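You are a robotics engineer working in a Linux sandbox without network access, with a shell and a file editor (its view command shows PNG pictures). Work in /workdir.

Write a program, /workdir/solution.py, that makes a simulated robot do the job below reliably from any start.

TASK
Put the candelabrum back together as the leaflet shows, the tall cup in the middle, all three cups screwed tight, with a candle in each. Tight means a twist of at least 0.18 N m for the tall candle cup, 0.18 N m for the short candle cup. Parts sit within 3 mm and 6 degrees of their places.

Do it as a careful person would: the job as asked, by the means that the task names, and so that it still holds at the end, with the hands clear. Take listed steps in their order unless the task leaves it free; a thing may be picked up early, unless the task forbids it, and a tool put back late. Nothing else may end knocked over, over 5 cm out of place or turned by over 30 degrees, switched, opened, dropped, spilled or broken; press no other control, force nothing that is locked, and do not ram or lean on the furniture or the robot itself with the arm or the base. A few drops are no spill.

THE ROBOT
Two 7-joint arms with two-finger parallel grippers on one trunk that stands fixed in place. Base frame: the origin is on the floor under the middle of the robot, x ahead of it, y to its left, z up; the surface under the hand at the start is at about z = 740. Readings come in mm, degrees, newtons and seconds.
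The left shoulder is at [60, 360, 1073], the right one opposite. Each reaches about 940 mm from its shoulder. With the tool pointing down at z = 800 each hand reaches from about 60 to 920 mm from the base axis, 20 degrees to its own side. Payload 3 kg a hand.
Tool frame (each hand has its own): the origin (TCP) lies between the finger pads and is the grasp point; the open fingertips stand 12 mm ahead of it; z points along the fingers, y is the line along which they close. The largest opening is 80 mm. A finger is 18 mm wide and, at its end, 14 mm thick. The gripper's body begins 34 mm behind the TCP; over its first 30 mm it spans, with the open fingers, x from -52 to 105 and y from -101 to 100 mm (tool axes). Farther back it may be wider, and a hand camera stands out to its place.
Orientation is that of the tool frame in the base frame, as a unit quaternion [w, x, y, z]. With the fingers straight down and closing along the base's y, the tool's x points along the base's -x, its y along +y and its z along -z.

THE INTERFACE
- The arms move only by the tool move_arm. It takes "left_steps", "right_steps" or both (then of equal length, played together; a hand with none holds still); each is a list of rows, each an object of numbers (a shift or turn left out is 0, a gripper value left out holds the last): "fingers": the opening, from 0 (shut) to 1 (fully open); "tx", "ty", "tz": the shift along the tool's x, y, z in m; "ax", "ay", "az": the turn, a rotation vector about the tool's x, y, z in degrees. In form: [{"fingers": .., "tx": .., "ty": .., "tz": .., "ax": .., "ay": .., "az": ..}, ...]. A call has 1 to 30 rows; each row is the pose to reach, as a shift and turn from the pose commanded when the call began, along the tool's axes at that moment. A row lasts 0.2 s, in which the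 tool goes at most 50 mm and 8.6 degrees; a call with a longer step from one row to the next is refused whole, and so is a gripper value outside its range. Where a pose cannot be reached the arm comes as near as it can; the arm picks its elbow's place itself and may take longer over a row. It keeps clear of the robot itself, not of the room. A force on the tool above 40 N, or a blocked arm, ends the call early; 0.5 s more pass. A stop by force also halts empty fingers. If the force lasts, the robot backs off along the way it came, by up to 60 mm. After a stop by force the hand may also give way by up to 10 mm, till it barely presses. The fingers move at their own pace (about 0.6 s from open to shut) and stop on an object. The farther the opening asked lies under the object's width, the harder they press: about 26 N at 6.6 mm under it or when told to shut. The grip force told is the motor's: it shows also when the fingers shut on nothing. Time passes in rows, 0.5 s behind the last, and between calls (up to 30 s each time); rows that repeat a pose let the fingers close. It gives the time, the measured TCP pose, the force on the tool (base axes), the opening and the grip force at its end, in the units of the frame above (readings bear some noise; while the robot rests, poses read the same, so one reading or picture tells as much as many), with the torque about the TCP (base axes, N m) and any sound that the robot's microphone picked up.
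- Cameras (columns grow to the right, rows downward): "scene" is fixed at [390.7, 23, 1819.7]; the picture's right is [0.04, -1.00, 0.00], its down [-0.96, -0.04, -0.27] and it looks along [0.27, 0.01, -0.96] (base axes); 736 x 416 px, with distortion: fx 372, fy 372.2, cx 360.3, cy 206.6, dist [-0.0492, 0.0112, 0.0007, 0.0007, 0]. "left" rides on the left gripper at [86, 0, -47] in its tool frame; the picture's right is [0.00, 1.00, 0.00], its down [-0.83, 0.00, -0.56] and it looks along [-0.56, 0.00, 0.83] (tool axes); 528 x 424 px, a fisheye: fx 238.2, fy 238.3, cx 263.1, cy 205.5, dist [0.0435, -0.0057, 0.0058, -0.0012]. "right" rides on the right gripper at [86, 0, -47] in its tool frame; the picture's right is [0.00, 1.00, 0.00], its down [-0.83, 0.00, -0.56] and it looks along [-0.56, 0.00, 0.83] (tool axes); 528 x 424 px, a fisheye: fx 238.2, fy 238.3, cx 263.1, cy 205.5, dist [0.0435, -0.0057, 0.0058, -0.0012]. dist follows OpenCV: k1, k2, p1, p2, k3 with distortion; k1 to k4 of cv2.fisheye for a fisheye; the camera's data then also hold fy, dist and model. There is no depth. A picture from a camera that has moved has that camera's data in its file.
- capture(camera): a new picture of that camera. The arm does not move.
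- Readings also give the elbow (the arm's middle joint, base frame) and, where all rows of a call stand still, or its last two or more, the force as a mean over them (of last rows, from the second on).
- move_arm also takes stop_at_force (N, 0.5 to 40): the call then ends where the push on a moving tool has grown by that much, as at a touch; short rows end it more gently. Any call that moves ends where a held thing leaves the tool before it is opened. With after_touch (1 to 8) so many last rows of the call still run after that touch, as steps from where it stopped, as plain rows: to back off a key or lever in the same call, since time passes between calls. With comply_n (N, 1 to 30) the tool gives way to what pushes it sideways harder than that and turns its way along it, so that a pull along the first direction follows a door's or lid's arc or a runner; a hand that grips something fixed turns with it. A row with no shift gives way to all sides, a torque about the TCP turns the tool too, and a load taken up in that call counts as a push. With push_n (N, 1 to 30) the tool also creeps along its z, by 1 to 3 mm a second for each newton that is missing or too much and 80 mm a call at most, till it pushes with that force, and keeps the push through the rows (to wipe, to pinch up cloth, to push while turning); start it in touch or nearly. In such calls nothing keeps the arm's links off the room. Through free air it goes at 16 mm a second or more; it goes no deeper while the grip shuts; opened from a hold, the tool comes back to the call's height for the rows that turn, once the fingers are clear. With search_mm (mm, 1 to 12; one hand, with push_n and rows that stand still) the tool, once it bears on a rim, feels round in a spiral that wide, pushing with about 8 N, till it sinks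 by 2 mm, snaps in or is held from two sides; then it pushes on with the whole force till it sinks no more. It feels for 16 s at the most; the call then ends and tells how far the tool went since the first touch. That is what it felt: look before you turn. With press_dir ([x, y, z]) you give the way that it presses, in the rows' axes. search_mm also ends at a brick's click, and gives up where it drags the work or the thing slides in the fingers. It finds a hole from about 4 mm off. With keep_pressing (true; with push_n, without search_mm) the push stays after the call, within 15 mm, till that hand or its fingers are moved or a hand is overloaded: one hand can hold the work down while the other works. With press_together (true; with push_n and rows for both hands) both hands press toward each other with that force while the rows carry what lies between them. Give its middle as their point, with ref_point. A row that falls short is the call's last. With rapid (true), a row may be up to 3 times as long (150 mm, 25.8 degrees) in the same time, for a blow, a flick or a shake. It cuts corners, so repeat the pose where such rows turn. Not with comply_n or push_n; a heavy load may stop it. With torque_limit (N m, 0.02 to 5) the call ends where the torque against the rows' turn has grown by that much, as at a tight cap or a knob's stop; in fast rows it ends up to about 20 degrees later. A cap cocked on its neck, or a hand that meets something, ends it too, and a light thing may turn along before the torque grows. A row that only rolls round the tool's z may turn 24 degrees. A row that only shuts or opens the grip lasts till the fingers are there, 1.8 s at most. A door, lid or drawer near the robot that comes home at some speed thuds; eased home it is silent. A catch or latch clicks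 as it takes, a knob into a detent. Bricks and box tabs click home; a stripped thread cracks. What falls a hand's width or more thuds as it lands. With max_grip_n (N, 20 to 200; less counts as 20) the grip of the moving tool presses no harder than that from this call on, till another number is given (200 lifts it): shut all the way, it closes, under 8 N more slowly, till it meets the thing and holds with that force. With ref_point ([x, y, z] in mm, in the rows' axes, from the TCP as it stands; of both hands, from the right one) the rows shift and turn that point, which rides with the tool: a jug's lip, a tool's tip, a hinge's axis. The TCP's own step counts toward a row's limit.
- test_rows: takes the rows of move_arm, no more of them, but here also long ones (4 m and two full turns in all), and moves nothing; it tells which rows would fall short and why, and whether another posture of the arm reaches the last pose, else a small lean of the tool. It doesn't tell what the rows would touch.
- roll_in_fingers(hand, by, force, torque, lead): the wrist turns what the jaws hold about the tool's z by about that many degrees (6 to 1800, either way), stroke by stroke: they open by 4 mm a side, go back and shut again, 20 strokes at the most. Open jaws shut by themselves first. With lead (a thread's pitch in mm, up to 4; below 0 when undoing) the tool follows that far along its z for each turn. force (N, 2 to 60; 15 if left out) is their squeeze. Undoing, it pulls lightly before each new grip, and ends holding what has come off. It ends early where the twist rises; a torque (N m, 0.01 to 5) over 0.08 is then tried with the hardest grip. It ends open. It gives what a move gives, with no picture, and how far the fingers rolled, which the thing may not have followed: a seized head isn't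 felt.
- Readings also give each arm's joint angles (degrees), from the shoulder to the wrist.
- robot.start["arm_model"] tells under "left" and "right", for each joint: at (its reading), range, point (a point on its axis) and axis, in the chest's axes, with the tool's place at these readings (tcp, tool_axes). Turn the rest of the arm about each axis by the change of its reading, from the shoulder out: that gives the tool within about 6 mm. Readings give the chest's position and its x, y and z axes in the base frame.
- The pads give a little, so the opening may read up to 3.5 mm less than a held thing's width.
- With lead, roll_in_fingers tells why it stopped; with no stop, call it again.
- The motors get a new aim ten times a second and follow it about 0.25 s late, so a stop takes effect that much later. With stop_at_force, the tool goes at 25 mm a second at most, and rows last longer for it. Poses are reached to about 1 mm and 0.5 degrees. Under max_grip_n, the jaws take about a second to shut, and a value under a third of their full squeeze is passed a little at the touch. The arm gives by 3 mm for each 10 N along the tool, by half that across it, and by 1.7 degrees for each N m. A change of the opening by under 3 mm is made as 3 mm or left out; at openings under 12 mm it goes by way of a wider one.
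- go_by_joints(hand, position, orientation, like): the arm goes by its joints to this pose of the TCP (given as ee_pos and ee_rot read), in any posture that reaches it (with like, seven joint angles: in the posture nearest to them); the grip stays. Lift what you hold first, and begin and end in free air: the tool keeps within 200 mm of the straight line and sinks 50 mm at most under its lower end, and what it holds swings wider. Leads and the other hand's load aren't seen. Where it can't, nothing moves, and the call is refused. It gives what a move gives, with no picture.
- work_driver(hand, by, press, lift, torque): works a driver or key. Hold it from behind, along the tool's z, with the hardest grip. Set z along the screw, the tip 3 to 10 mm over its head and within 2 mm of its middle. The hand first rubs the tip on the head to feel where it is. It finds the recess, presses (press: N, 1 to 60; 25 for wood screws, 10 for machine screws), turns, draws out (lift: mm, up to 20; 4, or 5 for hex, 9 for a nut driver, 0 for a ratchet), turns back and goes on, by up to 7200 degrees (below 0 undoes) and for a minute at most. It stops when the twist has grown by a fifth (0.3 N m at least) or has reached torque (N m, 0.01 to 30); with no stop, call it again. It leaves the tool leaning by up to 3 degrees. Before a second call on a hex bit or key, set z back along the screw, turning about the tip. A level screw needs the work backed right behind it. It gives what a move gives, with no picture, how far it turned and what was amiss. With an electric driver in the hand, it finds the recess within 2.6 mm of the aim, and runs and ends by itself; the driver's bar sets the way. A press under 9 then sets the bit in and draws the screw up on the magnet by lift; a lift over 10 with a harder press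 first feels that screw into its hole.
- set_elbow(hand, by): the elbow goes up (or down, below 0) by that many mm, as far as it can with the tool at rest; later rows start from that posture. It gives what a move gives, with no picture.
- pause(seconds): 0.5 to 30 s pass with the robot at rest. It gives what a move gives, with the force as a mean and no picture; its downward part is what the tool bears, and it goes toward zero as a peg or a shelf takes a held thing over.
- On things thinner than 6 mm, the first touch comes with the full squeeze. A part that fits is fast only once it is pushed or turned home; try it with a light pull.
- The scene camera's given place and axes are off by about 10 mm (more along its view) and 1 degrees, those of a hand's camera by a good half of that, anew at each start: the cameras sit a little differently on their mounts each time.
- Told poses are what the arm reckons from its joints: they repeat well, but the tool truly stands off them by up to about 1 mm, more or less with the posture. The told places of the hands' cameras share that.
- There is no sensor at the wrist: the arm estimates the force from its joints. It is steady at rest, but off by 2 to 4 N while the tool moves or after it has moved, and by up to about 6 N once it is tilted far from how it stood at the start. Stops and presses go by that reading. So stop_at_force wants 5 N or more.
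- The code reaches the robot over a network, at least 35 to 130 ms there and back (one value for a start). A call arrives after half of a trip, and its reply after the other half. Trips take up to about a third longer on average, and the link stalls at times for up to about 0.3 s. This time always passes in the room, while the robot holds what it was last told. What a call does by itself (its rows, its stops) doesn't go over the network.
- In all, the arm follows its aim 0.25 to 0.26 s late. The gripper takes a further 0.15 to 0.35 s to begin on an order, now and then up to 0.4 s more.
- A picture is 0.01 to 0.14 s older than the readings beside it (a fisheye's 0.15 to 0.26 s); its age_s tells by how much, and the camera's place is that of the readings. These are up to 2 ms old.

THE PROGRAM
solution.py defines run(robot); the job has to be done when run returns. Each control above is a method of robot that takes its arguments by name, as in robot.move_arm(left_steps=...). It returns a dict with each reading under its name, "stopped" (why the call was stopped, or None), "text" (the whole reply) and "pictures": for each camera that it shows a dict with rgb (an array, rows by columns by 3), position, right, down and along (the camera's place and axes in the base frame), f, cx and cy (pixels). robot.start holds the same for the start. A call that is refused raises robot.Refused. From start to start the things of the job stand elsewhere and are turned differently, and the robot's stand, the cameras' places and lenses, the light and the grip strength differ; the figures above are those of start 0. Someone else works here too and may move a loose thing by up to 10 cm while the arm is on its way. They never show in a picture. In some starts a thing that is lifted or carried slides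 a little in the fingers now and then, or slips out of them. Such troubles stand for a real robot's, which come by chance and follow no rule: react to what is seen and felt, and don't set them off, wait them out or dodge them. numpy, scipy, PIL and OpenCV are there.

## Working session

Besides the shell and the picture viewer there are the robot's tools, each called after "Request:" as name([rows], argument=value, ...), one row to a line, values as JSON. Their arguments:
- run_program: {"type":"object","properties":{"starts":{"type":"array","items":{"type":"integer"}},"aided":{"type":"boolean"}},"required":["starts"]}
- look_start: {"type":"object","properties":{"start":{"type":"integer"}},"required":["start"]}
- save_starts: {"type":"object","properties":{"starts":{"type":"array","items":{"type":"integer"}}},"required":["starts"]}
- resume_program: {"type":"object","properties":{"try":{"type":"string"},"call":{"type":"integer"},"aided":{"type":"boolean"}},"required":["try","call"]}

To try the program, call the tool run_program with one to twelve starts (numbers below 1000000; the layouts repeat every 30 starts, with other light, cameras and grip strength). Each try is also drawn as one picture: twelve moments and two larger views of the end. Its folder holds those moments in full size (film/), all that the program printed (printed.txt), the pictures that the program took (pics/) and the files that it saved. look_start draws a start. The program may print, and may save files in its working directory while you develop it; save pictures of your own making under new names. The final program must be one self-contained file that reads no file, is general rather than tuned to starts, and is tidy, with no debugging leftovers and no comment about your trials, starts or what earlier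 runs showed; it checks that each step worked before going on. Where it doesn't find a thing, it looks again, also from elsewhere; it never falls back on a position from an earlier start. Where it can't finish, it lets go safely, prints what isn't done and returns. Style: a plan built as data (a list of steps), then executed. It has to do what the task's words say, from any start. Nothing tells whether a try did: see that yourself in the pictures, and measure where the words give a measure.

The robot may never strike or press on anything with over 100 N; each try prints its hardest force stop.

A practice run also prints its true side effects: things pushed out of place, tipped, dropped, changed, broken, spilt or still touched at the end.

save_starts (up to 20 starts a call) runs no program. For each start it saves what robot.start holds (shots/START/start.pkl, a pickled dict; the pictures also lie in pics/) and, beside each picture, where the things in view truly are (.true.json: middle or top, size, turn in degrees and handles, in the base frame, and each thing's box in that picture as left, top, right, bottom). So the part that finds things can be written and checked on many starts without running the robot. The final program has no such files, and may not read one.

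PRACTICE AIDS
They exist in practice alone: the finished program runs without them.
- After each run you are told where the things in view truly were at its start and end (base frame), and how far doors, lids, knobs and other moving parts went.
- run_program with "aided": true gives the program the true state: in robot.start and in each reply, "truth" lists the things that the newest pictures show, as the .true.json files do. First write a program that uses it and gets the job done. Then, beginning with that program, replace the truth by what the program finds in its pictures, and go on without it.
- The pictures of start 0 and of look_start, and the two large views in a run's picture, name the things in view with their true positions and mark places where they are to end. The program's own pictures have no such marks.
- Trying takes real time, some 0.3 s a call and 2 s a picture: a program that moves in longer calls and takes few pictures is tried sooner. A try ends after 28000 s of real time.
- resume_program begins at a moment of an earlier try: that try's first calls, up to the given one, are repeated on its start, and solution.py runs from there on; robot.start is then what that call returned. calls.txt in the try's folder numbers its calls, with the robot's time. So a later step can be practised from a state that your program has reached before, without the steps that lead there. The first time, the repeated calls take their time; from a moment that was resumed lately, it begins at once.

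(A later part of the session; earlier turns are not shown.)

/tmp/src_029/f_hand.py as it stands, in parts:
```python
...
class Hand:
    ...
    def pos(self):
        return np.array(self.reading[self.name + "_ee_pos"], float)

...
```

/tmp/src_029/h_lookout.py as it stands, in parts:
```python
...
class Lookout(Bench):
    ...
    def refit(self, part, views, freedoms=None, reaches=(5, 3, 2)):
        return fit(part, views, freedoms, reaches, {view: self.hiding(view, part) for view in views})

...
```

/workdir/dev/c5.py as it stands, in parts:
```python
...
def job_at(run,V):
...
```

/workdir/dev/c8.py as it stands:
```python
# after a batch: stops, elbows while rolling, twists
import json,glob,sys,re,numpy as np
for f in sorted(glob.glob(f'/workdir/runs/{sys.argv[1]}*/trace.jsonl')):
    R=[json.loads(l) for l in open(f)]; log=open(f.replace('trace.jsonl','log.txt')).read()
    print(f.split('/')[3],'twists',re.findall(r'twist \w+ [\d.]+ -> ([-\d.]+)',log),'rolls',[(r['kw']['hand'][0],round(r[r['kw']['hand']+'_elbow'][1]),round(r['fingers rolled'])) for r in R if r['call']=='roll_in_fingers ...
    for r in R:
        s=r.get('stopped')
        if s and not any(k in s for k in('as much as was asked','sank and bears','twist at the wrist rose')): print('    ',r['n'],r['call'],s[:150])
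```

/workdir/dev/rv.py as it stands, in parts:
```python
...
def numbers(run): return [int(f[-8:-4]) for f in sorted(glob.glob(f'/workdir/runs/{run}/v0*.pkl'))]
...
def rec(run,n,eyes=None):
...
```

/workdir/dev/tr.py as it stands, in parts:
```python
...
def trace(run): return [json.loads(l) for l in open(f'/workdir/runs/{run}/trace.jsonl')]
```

```bash
cd /workdir; python dev/c8.py 029; grep -n -B6 -A6 "marble base isn't" runs/029_start156/log.txt | cut -c1-200; grep -n -B6 -A6 "look as expected" runs/029_start153/log.txt | cut -c1-200
```

```text
029_start147 twists ['0.45', '0.53', '0.46'] rolls [('l', 427, 720), ('l', 416, 370), ('l', 373, 720), ('l', 360, 356), ('l', 365, 720), ('l', 355, 356)]
     84 move_arm stopped in row 3 (left hand): the force on the tool passed its limit at 40 N (the readings are from after the stop); the commanded pose is now the mea
     241 move_arm stopped in row 4 (left hand): the held thing left the tool; the commanded pose is now the measured one
     252 move_arm stopped in row 7 (left hand): the held thing left the tool; the commanded pose is now the measured one
     263 move_arm stopped in row 18 (left hand): the held thing left the tool; the commanded pose is now the measured one
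029_start150 twists ['0.37', '0.29', '0.30'] rolls [('l', 323, 720), ('l', 323, 371), ('l', 340, 720), ('l', 334, 371), ('l', 304, 720), ('l', 300, 371)]
     130 move_arm stopped in row 4 (left hand): the held thing left the tool; the commanded pose is now the measured one
029_start152 twists ['0.44', '0.49', '0.36'] rolls [('l', 341, 720), ('l', 329, 356), ('l', 353, 720), ('l', 327, 356), ('l', 331, 720), ('l', 322, 356)]
029_start153 twists ['0.34', '0.31', '0.34'] rolls [('l', 352, 720), ('l', 337, 356), ('l', 377, 720), ('l', 359, 356), ('l', 331, 720), ('l', 310, 382)]
029_start156 twists ['0.46', '0.27', '0.31'] rolls [('l', 342, 720), ('l', 329, 382), ('l', 361, 720), ('l', 349, 357), ('r', -167, 720), ('r', -171, 356)]
     36 move_arm stopped in row 6 (left hand): the held thing left the tool; the commanded pose is now the measured one
029_start76 twists ['0.38', '0.40', '0.41'] rolls [('l', 335, 720), ('l', 327, 396), ('l', 361, 720), ('l', 346, 370), ('l', 315, 720), ('l', 289, 362)]
     52 move_arm stopped in row 4 (left hand): the held thing left the tool; the commanded pose is now the measured one
     173 move_arm stopped in row 4 (left hand): the held thing left the tool; the commanded pose is now the measured one
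196-[392 t=989] pick left candle@[480.0, 19.1, 740.0] [480.0, 19.1, 794.0, -30.0, 0.0]
197-[398 t=998]    lower [480.5, 20.4, 794.0, -30.0, 0.0] 10 -> 0.20
198-[399 t=1000] mount left put the candle (side) [646.1, 298.5, 978.7, -21.1, 0.2]
199-[401 t=1005]    follow_swing view -> 0.00
200-[401 t=1005]    hold changed candle@[-0.3, 0.0, 54.2] candle@[-0.3, 0.5, 54.2] [-0.  0.  0.]
201-[401 t=1005]    put loose marble base@[659.7, 214.3, 740.0] -> marble base@[665.1, 210.0, 740.0] [0. 0. 1.]
202:[401 t=1005]   !! find_post Upset the marble base isn't where it was
203:[401 t=1005]   !! mount Upset the marble base isn't where it was
204-[401 t=1005] mount left put the candle (side) [651.3, 293.7, 978.7, -21.1, 0.2]
205-[403 t=1006]    follow_swing view -> 2.50
206-[403 t=1006]    hold changed candle@[-0.3, 0.5, 54.2] candle@[-0.3, 0.6, 54.2] [-0. -0.  0.]
207-[403 t=1006]    find_post view -1 -> [648.7, 293.2, 924.8]
208-[405 t=1011]    lower [648.0, 292.9, 959.8, -21.1, 0.2] 6 -> 0.04
209-[408 t=1013]    follow_swing view -> 0.00
76-[146 t=277]    lower [673.0, 252.4, 917.1, -115.2, 12.1] 6 -> 16.50
77-[150 t=285]    follow_swing view -> 0.00
78-[150 t=285]    is_seated drip pan@[672.4, 251.2, 903.0] view -> True
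79-[150 t=285] pick left tall candle cup@[811.4, 133.9, 751.9] [787.2, 102.8, 761.4, 52.1, 24.0]
80-[154 t=299]    follow_swing view -> 0.00
81-[156 t=301]    follow_swing view -> 0.00
82:[156 t=301]   !! pick Upset the tall candle cup doesn't look as expected
83-[159 t=307]    put lost tall candle cup@[811.4, 133.9, 751.9] -> tall candle cup@[825.4, 203.0, 751.9] [ 0.13 -0.99  0.1 ]
84-[159 t=307] pick left tall candle cup@[825.4, 203.0, 751.9] [830.3, 166.5, 762.0, -82.3, 0.0]
85-[161 t=317]    follow_swing view -> 0.00
86-[163 t=319]    follow_swing view -> 0.00
87-[165 t=322]    lower [830.1, 166.7, 762.0, -82.8, 0.0] 10 -> 0.11
88-[166 t=324] put_down left
```

```bash
cd /workdir && sed -n 150,232p runs/029_start156/log.txt | grep -v "follow_swing view -> 0.00" | cut -c1-170; cat > /tmp/v.py <<'EOF'
from c5 import *
run='029_start156'
for n in numbers(run)[12:]:
    if n<240: continue
    V=rec(run,n); J,h=job_at(run,V)
    seen,sup=J.refit(J.base,[V],reaches=(18,9,4,2))
    print(n,V.hand,J.base.pos[:2].round(1),seen.pos[:2].round(1),round(sup,2),V.tool_pos.round())
EOF
/tmp/py /tmp/v.py
```

```text
[287 t=662]    is_seated short candle cup@[637.5, 296.3, 892.5] view -> True
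[287 t=662] tighten tighten the short candle cup (side)
[291 t=669]    find_post view -1 -> [636.2, 294.5, 928.5]
[293 t=672]    lower [636.2, 294.5, 926.0, -132.3, 0.0] 10 -> 0.10
[294 t=724]    run_down left short candle cup@[635.8, 295.9, 890.0] tighten the short candle cup (side) -> False
[298 t=727]    find_post view -1 -> [636.3, 296.4, 926.0]
[300 t=730]    lower [636.3, 296.4, 923.5, -132.3, 0.0] 10 -> 0.50
[301 t=768]    run_down left short candle cup@[636.4, 296.0, 888.8] tighten the short candle cup (side) -> True
[320 t=785]    twist left 45.10 -> 0.27
[323 t=788]    is_seated short candle cup@[636.4, 296.0, 888.8] view -> True
[323 t=788] pick right short candle cup@[689.4, -184.1, 740.0] [688.4, -184.1, 776.9, 0.0, 12.0]
[330 t=803]    lower [688.2, -183.4, 776.9, 0.0, 12.0] 10 -> 0.41
[331 t=805] mount right put the short candle cup (side) [682.6, 132.0, 937.3, 46.0, 11.6]
[333 t=810]    hold changed short candle cup@[6.7, 0.0, 36.7] short candle cup@[6.7, 0.4, 36.7] [-0. -0. -0.]
[333 t=810]    find_post view 1 -> [682.2, 133.6, 900.0]
[335 t=813]    lower [681.9, 132.8, 928.8, 46.0, 11.6] 6 -> 1.00
[338 t=815]    is_seated short candle cup@[682.5, 132.4, 892.5] view -> True
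[338 t=815] tighten tighten the short candle cup (side)
[342 t=820]    find_post view 1 -> [683.0, 134.0, 928.5]
[344 t=823]    lower [683.0, 134.0, 926.0, 2.3, 0.0] 10 -> 0.50
[345 t=875]    run_down right short candle cup@[683.4, 132.7, 890.0] tighten the short candle cup (side) -> False
[349 t=878]    find_post view 1 -> [682.7, 132.8, 926.0]
[351 t=881]    lower [682.7, 132.8, 923.5, 2.4, 0.0] 10 -> 1.50
[352 t=918]    run_down right short candle cup@[682.7, 132.5, 888.8] tighten the short candle cup (side) -> True
[371 t=937]    twist right 45.10 -> 0.31
[374 t=940]    is_seated short candle cup@[682.7, 132.5, 888.8] view -> True
[374 t=940] pick left candle@[814.0, 119.1, 740.0] [814.0, 119.1, 794.0, -30.0, 0.0]
[383 t=959]    lower [813.3, 119.6, 794.0, -30.0, 0.0] 10 -> 0.40
[384 t=960] mount left put the candle (side) [682.6, 132.6, 978.9, -29.3, -0.1]
[386 t=964]    hold changed candle@[-0.2, 0.0, 54.4] candle@[-0.2, 0.2, 54.4] [ 0.  0. -0.]
[386 t=964]    find_post view 1 -> [682.5, 131.8, 924.8]
[388 t=968]    lower [682.2, 131.8, 960.0, -29.3, -0.1] 6 -> 16.24
[392 t=989]    follow_swing view -> -6.50
[392 t=989]    is_seated candle@[672.9, 130.3, 906.3] view -> True
[392 t=989] pick left candle@[480.0, 19.1, 740.0] [480.0, 19.1, 794.0, -30.0, 0.0]
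[398 t=998]    lower [480.5, 20.4, 794.0, -30.0, 0.0] 10 -> 0.20
[399 t=1000] mount left put the candle (side) [646.1, 298.5, 978.7, -21.1, 0.2]
[401 t=1005]    hold changed candle@[-0.3, 0.0, 54.2] candle@[-0.3, 0.5, 54.2] [-0.  0.  0.]
[401 t=1005]    put loose marble base@[659.7, 214.3, 740.0] -> marble base@[665.1, 210.0, 740.0] [0. 0. 1.]
[401 t=1005]   !! find_post Upset the marble base isn't where it was
[401 t=1005]   !! mount Upset the marble base isn't where it was
[401 t=1005] mount left put the candle (side) [651.3, 293.7, 978.7, -21.1, 0.2]
[403 t=1006]    follow_swing view -> 2.50
[403 t=1006]    hold changed candle@[-0.3, 0.5, 54.2] candle@[-0.3, 0.6, 54.2] [-0. -0.  0.]
[403 t=1006]    find_post view -1 -> [648.7, 293.2, 924.8]
[405 t=1011]    lower [648.0, 292.9, 959.8, -21.1, 0.2] 6 -> 0.04
[408 t=1013]    is_seated candle@[648.7, 293.4, 906.3] view -> True
[408 t=1013] pick left candle@[732.6, -112.7, 740.0] [731.7, -112.2, 793.9, -30.0, 12.0]
[414 t=1024]    lower [731.7, -111.8, 793.9, -30.0, 12.0] 10 -> -0.19
[415 t=1025] mount left put the candle (middle) [664.3, 210.3, 1005.2, -18.9, 12.2]
[417 t=1030]    hold changed candle@[10.5, 0.0, 52.7] candle@[10.5, -0.4, 52.7] [ 0. -0. -0.]
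[417 t=1030]    find_post view 0 -> [664.6, 209.8, 951.7]
[419 t=1035]    lower [663.9, 210.5, 986.2, -18.9, 12.2] 6 -> 0.33
[422 t=1037]    is_seated candle@[664.6, 209.8, 933.3] view -> True
244 left [659.7 214.3] [660.7 214.7] 0.63 [660. 216. 993.]
246 left [659.7 214.3] [661.2 216.6] 0.64 [613. -23. 954.]
248 left [659.7 214.3] [659.7 214.3] 0.0 [615. -23. 793.]
253 left [659.7 214.3] [660.1 215.6] 0.73 [688. 146. 954.]
258 left [659.7 214.3] [660.9 215.6] 0.78 [683. 134. 953.]
260 left [659.7 214.3] [660.  215.1] 0.69 [ 617. -156.  955.]
262 left [659.7 214.3] [658.  212.7] 0.82 [ 617. -155.  793.]
268 left [659.7 214.3] [659.8 214. ] 0.53 [646. 287. 954.]
273 left [659.7 214.3] [661.4 214.1] 0.49 [637. 297. 956.]
275 left [659.7 214.3] [661.1 215.9] 0.61 [612. 101. 956.]
277 left [659.7 214.3] [662.  216.3] 0.66 [614. 102. 816.]
282 left [659.7 214.3] [661.4 214.1] 0.57 [648. 293. 976.]
287 left [659.7 214.3] [661.9 214.2] 0.67 [635. 296. 976.]
291 left [659.7 214.3] [659.5 213.1] 0.63 [628. 286. 966.]
298 left [659.7 214.3] [659.3 215. ] 0.63 [628. 287. 963.]
323 left [659.7 214.3] [661.1 214.7] 0.47 [637. 297. 965.]
326 right [659.7 214.3] [658.6 219.6] 0.83 [ 687. -183.  955.]
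328 right [659.7 214.3] [659.7 214.3] 0.0 [ 689. -184.  817.]
333 right [659.7 214.3] [660.7 215.6] 0.76 [692. 142. 977.]
338 right [659.7 214.3] [660.3 216.2] 0.74 [682. 133. 978.]
342 right [659.7 214.3] [660.  215.3] 0.78 [682. 133. 966.]
349 right [659.7 214.3] [660.4 214.1] 0.76 [682. 132. 964.]
374 right [659.7 214.3] [658.4 215.2] 0.79 [683. 133. 966.]
379 left [659.7 214.3] [659.9 213.9] 0.74 [802. 123. 956.]
381 left [659.7 214.3] [659.8 213.5] 0.5 [814. 119. 836.]
386 left [659.7 214.3] [660.  213.8] 0.76 [ 694.  125. 1018.]
392 left [659.7 214.3] [664.5 208.9] 0.73 [ 680.  130. 1016.]
394 left [659.7 214.3] [666.5 210.5] 0.61 [480.  19. 955.]
396 left [659.7 214.3] [665.6 210.3] 0.61 [480.  20. 836.]
401 left [659.7 214.3] [665.1 210. ] 0.49 [ 659.  293. 1020.]
403 left [665.1 210. ] [664.7 209.2] 0.52 [ 664.  289. 1018.]
408 left [665.1 210. ] [665.7 209.4] 0.5 [ 648.  293. 1019.]
410 left [665.1 210. ] [665.1 210. ] 0.0 [ 733. -112.  954.]
412 left [665.1 210. ] [665.1 210. ] 0.0 [ 732. -113.  836.]
417 left [665.1 210. ] [664.5 209.9] 0.54 [ 678.  205. 1046.]
422 left [664.6 209.8] [665.4 209.3] 0.48 [ 664.  210. 1046.]
```

```bash
cd /workdir && cat > dev/tc.py <<'EOF'
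import json,sys,numpy as np
run,a,b=sys.argv[1],int(sys.argv[2]),int(sys.argv[3]); h=sys.argv[4] if len(sys.argv)>4 else 'left'
for l in open(f'/workdir/runs/{run}/trace.jsonl'):
    r=json.loads(l)
    if a<=r['n']<=b and r['call']!='capture':
        print(r['n'],r['t'],r['call'],{k:v for k,v in r['kw'].items() if not k.endswith('steps')},r[h+'_ee_pos'],'F',r[h+'_ft_force'],'w',r[h+'_gripper_width'],(r['stopped'] or '')[:260])
EOF
python dev/tc.py 029_start156 384 392; grep -h "lower .* 6 -> " runs/02[5-9]*/log.txt | awk '{print $NF}' | awk '$1>3.5' | wc -l;  grep -h "lower .* 6 -> " runs/02[5-9]*/log.txt | wc -l
```

```text
384 960.5 move_arm {} [813.0, 119.3, 794.7] F [-0.5, 0.4, 0.7] w 18.5 
385 964.2 move_arm {} [694.1, 125.3, 1018.2] F [0.9, 1.9, 0.5] w 18.5 
387 966.4 move_arm {} [682.2, 132.1, 985.1] F [-1.0, 0.9, -0.2] w 18.5 
388 967.9 move_arm {'stop_at_force': 6} [681.7, 132.3, 976.2] F [1.0, 1.2, -0.8] w 18.5 stopped in row 5 (left hand): the force on the tool changed by as much as was asked; the commanded pose now lies on the row's line, as far along as the tool got
389 986.3 move_arm {'push_n': 6, 'search_mm': 3, 'press_dir': [-0.004374060182345885, -0.0009364410637410217, 0.9999899952877803]} [677.9, 126.3, 959.9] F [2.0, 1.6, 7.3] w 18.5 
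390 987.9 move_arm {} [678.0, 126.8, 959.9] F [-0.5, 0.2, 0.5] w 35.7 
391 989.2 move_arm {} [680.1, 130.2, 1015.9] F [0.3, 0.0, -2.4] w 35.7 
132
366
```

```bash
cd /workdir && cat > dev/th.py <<'EOF'
# threading statistics
import json,glob,sys,re,numpy as np,collections
D=collections.defaultdict(list); N=collections.Counter()
for f in sorted(glob.glob(f'/workdir/runs/{sys.argv[1]}*/trace.jsonl')):
    R={r['n']:r for r in map(json.loads,open(f))}; log=open(f.replace('trace.jsonl','log.txt')).read().split('\n')
    cur=None
    for l in log:
        m=re.match(r'\[(\d+) t=\d+\] mount (\w+) put the (.*\)) (\[.*\])',l)
        if m: cur=(m[2],m[3],eval(m[4])); first=True
        m=re.match(r'\[(\d+) t=\d+\]    lower (\[.*\]) 6 -> ([-\d.]+)',l)
        if m and cur:
            n=int(m[1]); h=cur[0]; N[cur[1]]+=first; first=False
            if float(m[3])>3.5 and n+1 in R:
                a,b=R[n],R[n+1]; p,q=np.array(a[h+'_ee_pos']),np.array(b[h+'_ee_pos'])
                D[cur[1]].append((cur[2][2]-p[2],eval(m[2])[2]-q[2],b['t']-a['t'],np.hypot(*(q-p)[:2]),a[h+'_ft_force'][2],b[h+'_ft_force'][2],'limit' in (b['stopped'] or '')))
np.set_printoptions(precision=1,suppress=True,linewidth=200)
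for k in N:
    A=np.array(D[k],float).reshape(-1,7)
    print(k,len(A),'of',N[k],'limit',int(A[:,6].sum()))
    if len(A):
        for i,name in enumerate(('depth','over','time','side','F0','F1')): print('    ',name,A[:22,i])
EOF
python dev/th.py '02[5-9]'
```

```text
bell foot (middle) 15 of 26 limit 0
     depth [16.6 16.   0.1 14.7 16.1 15.4  0.8 15.4 15.7 15.6 15.3 15.8 13.5 15.6 15.4]
     over [  5.3   4.6 -32.6   5.    5.    5.3   4.4   4.7   5.3   5.    4.9   5.    5.    4.5   4.5]
     time [7.8 7.5 4.7 8.3 7.5 5.6 9.  5.3 7.1 8.5 5.2 7.2 6.2 6.7 5. ]
     side [1.2 0.2 2.1 0.4 0.8 0.7 1.7 0.6 0.3 1.2 0.8 0.2 0.8 1.  1.3]
     F0 [-3.2 -1.   0.8  0.5 -2.5  0.9 -1.4  3.4 -2.5 -1.5 -1.6 -0.5  2.8 -0.7  1.8]
     F1 [-3.   0.1 -1.4  1.6  0.4  0.6  0.5  3.2 -2.1  0.5 -0.6 -0.2  1.5 -0.6  2.4]
fluted stem (middle) 10 of 26 limit 0
     depth [15.5 15.3 15.6 15.2 -0.2 15.8 15.4  0.1 15.2 15.3]
     over [  5.5   5.5   5.4   4.5   4.9   5.3   5.1 -49.8   5.    4.6]
     time [9.1 7.5 7.3 8.  8.2 9.  9.  3.9 7.  8.1]
     side [0.1 0.8 0.9 0.4 1.5 0.1 0.4 1.1 0.7 1.2]
     F0 [-1.9 -1.4  3.2  1.   1.3 -1.9  1.1 -0.3  0.8  0.8]
     F1 [-1.2  0.2  0.8  0.9  1.2  1.   0.5  1.3 -0.2 -0.5]
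ruby glass ball (middle) 16 of 26 limit 1
     depth [ 2.1  0.8 15.1 15.  15.3 15.8 15.5 15.6 15.2  1.1 15.2 15.5 15.5 15.2  1.2 15.5]
     over [  5.5   4.8   4.7   5.4   4.7   5.3   5.5   5.4   5.4   5.7 -31.5   4.1   5.6   4.8   5.7   4.7]
     time [7.1 6.4 5.7 5.7 7.  6.  6.  5.9 5.6 8.5 4.4 6.4 6.3 5.8 8.2 6.1]
     side [1.  0.1 0.4 0.4 0.9 1.2 0.5 0.7 0.8 0.7 1.1 0.8 1.1 1.3 0.6 0.8]
     F0 [-1.1  1.1 -0.2  1.4 -0.2  1.8  0.1  0.   1.3  2.1 -0.2 -0.1  3.2  0.  -1.4 -1.1]
     F1 [-1.5  0.7  0.1  1.2  0.   1.2  1.6  0.7  1.6  3.  -1.3  1.2  0.4  1.4  0.9  0.7]
beaded collar (middle) 24 of 26 limit 2
     depth [ 0.5 15.4 15.3 15.6 12.7  0.2 15.9 15.  15.7  0.7 15.2 10.7 15.3 15.6  0.  15.1 15.5  0.4 15.4  0.8 15.3 15. ]
     over [-27.6   4.8   4.5   4.6   5.    4.1   5.    5.1   4.9   5.8   5.    4.9   5.5   4.9 -27.9   5.3   4.7 -30.6   4.    4.6   5.6   6.5]
     time [6.  5.2 5.  6.5 5.3 7.1 7.9 5.6 6.2 5.6 5.8 5.4 5.1 6.9 4.4 5.8 5.5 3.7 6.  6.7 5.7 6.1]
     side [3.6 0.9 1.  0.8 0.8 1.8 1.3 0.7 1.2 0.7 0.5 1.  1.1 1.2 1.6 0.8 0.8 0.9 1.2 0.9 0.6 1.4]
     F0 [-1.  -0.3  1.9  2.8  1.6  3.4 -1.   0.1 -0.4 -0.3 -0.5  2.4  0.  -0.1 -0.7  0.4 -1.1  0.9  1.2  1.4  1.1  0.5]
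     F1 [-0.3 -0.1  2.2  0.1  1.3  0.6  2.3  0.5  0.3 -0.1  0.8  2.9 -0.2  0.5  0.8  2.4 -1.4  1.4  1.1  1.4  0.3 -0.3]
cross arm (middle) 21 of 26 limit 0
     depth [ 0.4  0.2 15.2 15.5 15.2  1.1 15.4 15.7 15.5 15.1 15.1 15.3 15.  20.9 15.4 14.1 15.4 15.5 15.6  0.7 14.9]
     over [  2.8 -27.8   2.9   2.3   2.8 -27.6   3.    3.5   1.5   2.8   2.7   3.2   2.8  -0.7   3.3   1.6   3.2   3.1   3.2   2.9   3. ]
     time [5.6 3.6 5.6 4.9 5.6 3.4 7.8 6.6 6.5 5.  7.8 6.8 5.2 8.3 6.7 5.3 5.2 7.2 5.5 7.8 5.8]
     side [1.1 0.7 0.9 0.8 0.8 0.5 1.3 0.2 0.4 0.9 1.1 1.2 0.7 0.4 1.1 0.3 0.5 1.4 0.4 0.6 0.6]
     F0 [-4.1 -2.2 -1.6 -0.5  0.3 -3.  -0.9 -2.7 -1.8  0.  -2.4 -1.4 -2.4  0.7 -1.3 -0.2 -1.3 -1.5 -1.  -3.8 -1.3]
     F1 [-3.5 -2.8 -3.6 -0.1  0.7 -2.4 -1.4 -2.8 -2.8 -1.9 -1.8  0.4 -2.4  1.2 -1.   0.5  0.2 -0.8  1.6 -1.  -2.1]
spool neck (middle) 14 of 25 limit 0
     depth [ 1.2 15.3 15.2 15.4 15.7 15.5 15.3 15.4 15.4  0.8 15.6 15.8  1.8 15.4]
     over [-0.9 -0.8 -0.9 -0.8 -0.6 -0.6 -1.  -0.7 -0.8 -1.2 -0.8 -0.3 -0.4 -0.9]
     time [5.5 5.6 4.8 4.7 3.4 4.6 4.3 4.7 5.1 5.8 5.8 7.2 5.7 4.8]
     side [0.3 1.2 0.3 1.3 0.5 1.4 0.5 0.4 0.9 0.9 1.5 0.9 0.6 0.4]
     F0 [-2.7  4.   0.5  2.1  2.7  0.9 -1.1 -1.  -0.6  0.5  0.9 -1.  -1.3  0.2]
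     F1 [-0.6  0.4  0.5  0.8  1.3  0.7  0.9  0.4  0.   2.3  1.2 -0.5  0.2 -1.2]
drip pan (middle) 15 of 24 limit 0
     depth [10.   0.4  0.4  0.4  0.5  0.8  0.2  0.8  0.3  0.1  1.1  0.2  0.5  0.5  0.4]
     over [-0.5 -0.6 -1.8 -1.  -0.5 -0.6 -1.6 -1.8 -1.7 -0.5 -0.6 -0.9 -0.6 -1.6 -0.2]
     time [5.8 5.  4.3 9.3 5.1 4.5 4.  3.2 3.8 5.2 8.8 4.2 9.1 5.2 5.1]
     side [1.2 2.  1.1 1.4 2.5 1.7 1.7 0.6 1.1 2.  1.6 1.4 1.7 2.5 2. ]
     F0 [-1.5  0.7  0.6  1.1  1.7 -0.4  2.2 -1.9 -0.3  0.3 -0.8  3.1  0.1  1.9  0.1]
     F1 [-1.7  1.6  2.3  1.2  1.6  0.6  2.4  0.2  0.3  4.2  0.6  1.4  0.7  1.4  2.9]
tall candle cup (middle) 0 of 24 limit 0
drip pan (side) 6 of 46 limit 0
     depth [-0.1  0.7  0.5  1.2  0.2  0.1]
     over [-2.9 -0.5 -0.5 -1.  -0.6 -0.8]
     time [4.5 4.1 5.4 5.5 4.2 3.9]
     side [1.1 1.3 2.4 3.5 1.3 0.9]
     F0 [ 0.9  1.2  1.7 -1.4  2.1  1.9]
     F1 [ 2.6  2.9  0.4 -0.3  2.4  2.3]
short candle cup (side) 3 of 44 limit 0
     depth [ 0.2 -2.3  0.2]
     over [-0.9 -0.7 -0.6]
     time [ 6.4  3.1 10.9]
     side [ 5.1  2.3 10.3]
     F0 [-1.1  0.9  0.1]
     F1 [-0.6  1.9  4. ]
candle (side) 3 of 44 limit 0
     depth [ 1.  -0.5  2.7]
     over [ 0.1 -0.1  0.1]
     time [ 3.4  5.3 18.4]
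     side [1.2 3.3 7.1]
     F0 [ 0.  -2.4 -0.8]
     F1 [ 0.3 -0.1  7.3]
candle (middle) 5 of 21 limit 0
     depth [2.2 1.3 3.  0.  9.5]
     over [-0.3  0.  -0.3 -0.2 -0.1]
     time [ 9.8 11.7  6.7  6.6  6.1]
     side [2.1 3.2 2.3 3.5 2.5]
     F0 [-0.1 -0.5  1.4  0.2  0.8]
     F1 [ 0.7 -0.4  1.1  0.9  1.2]
```

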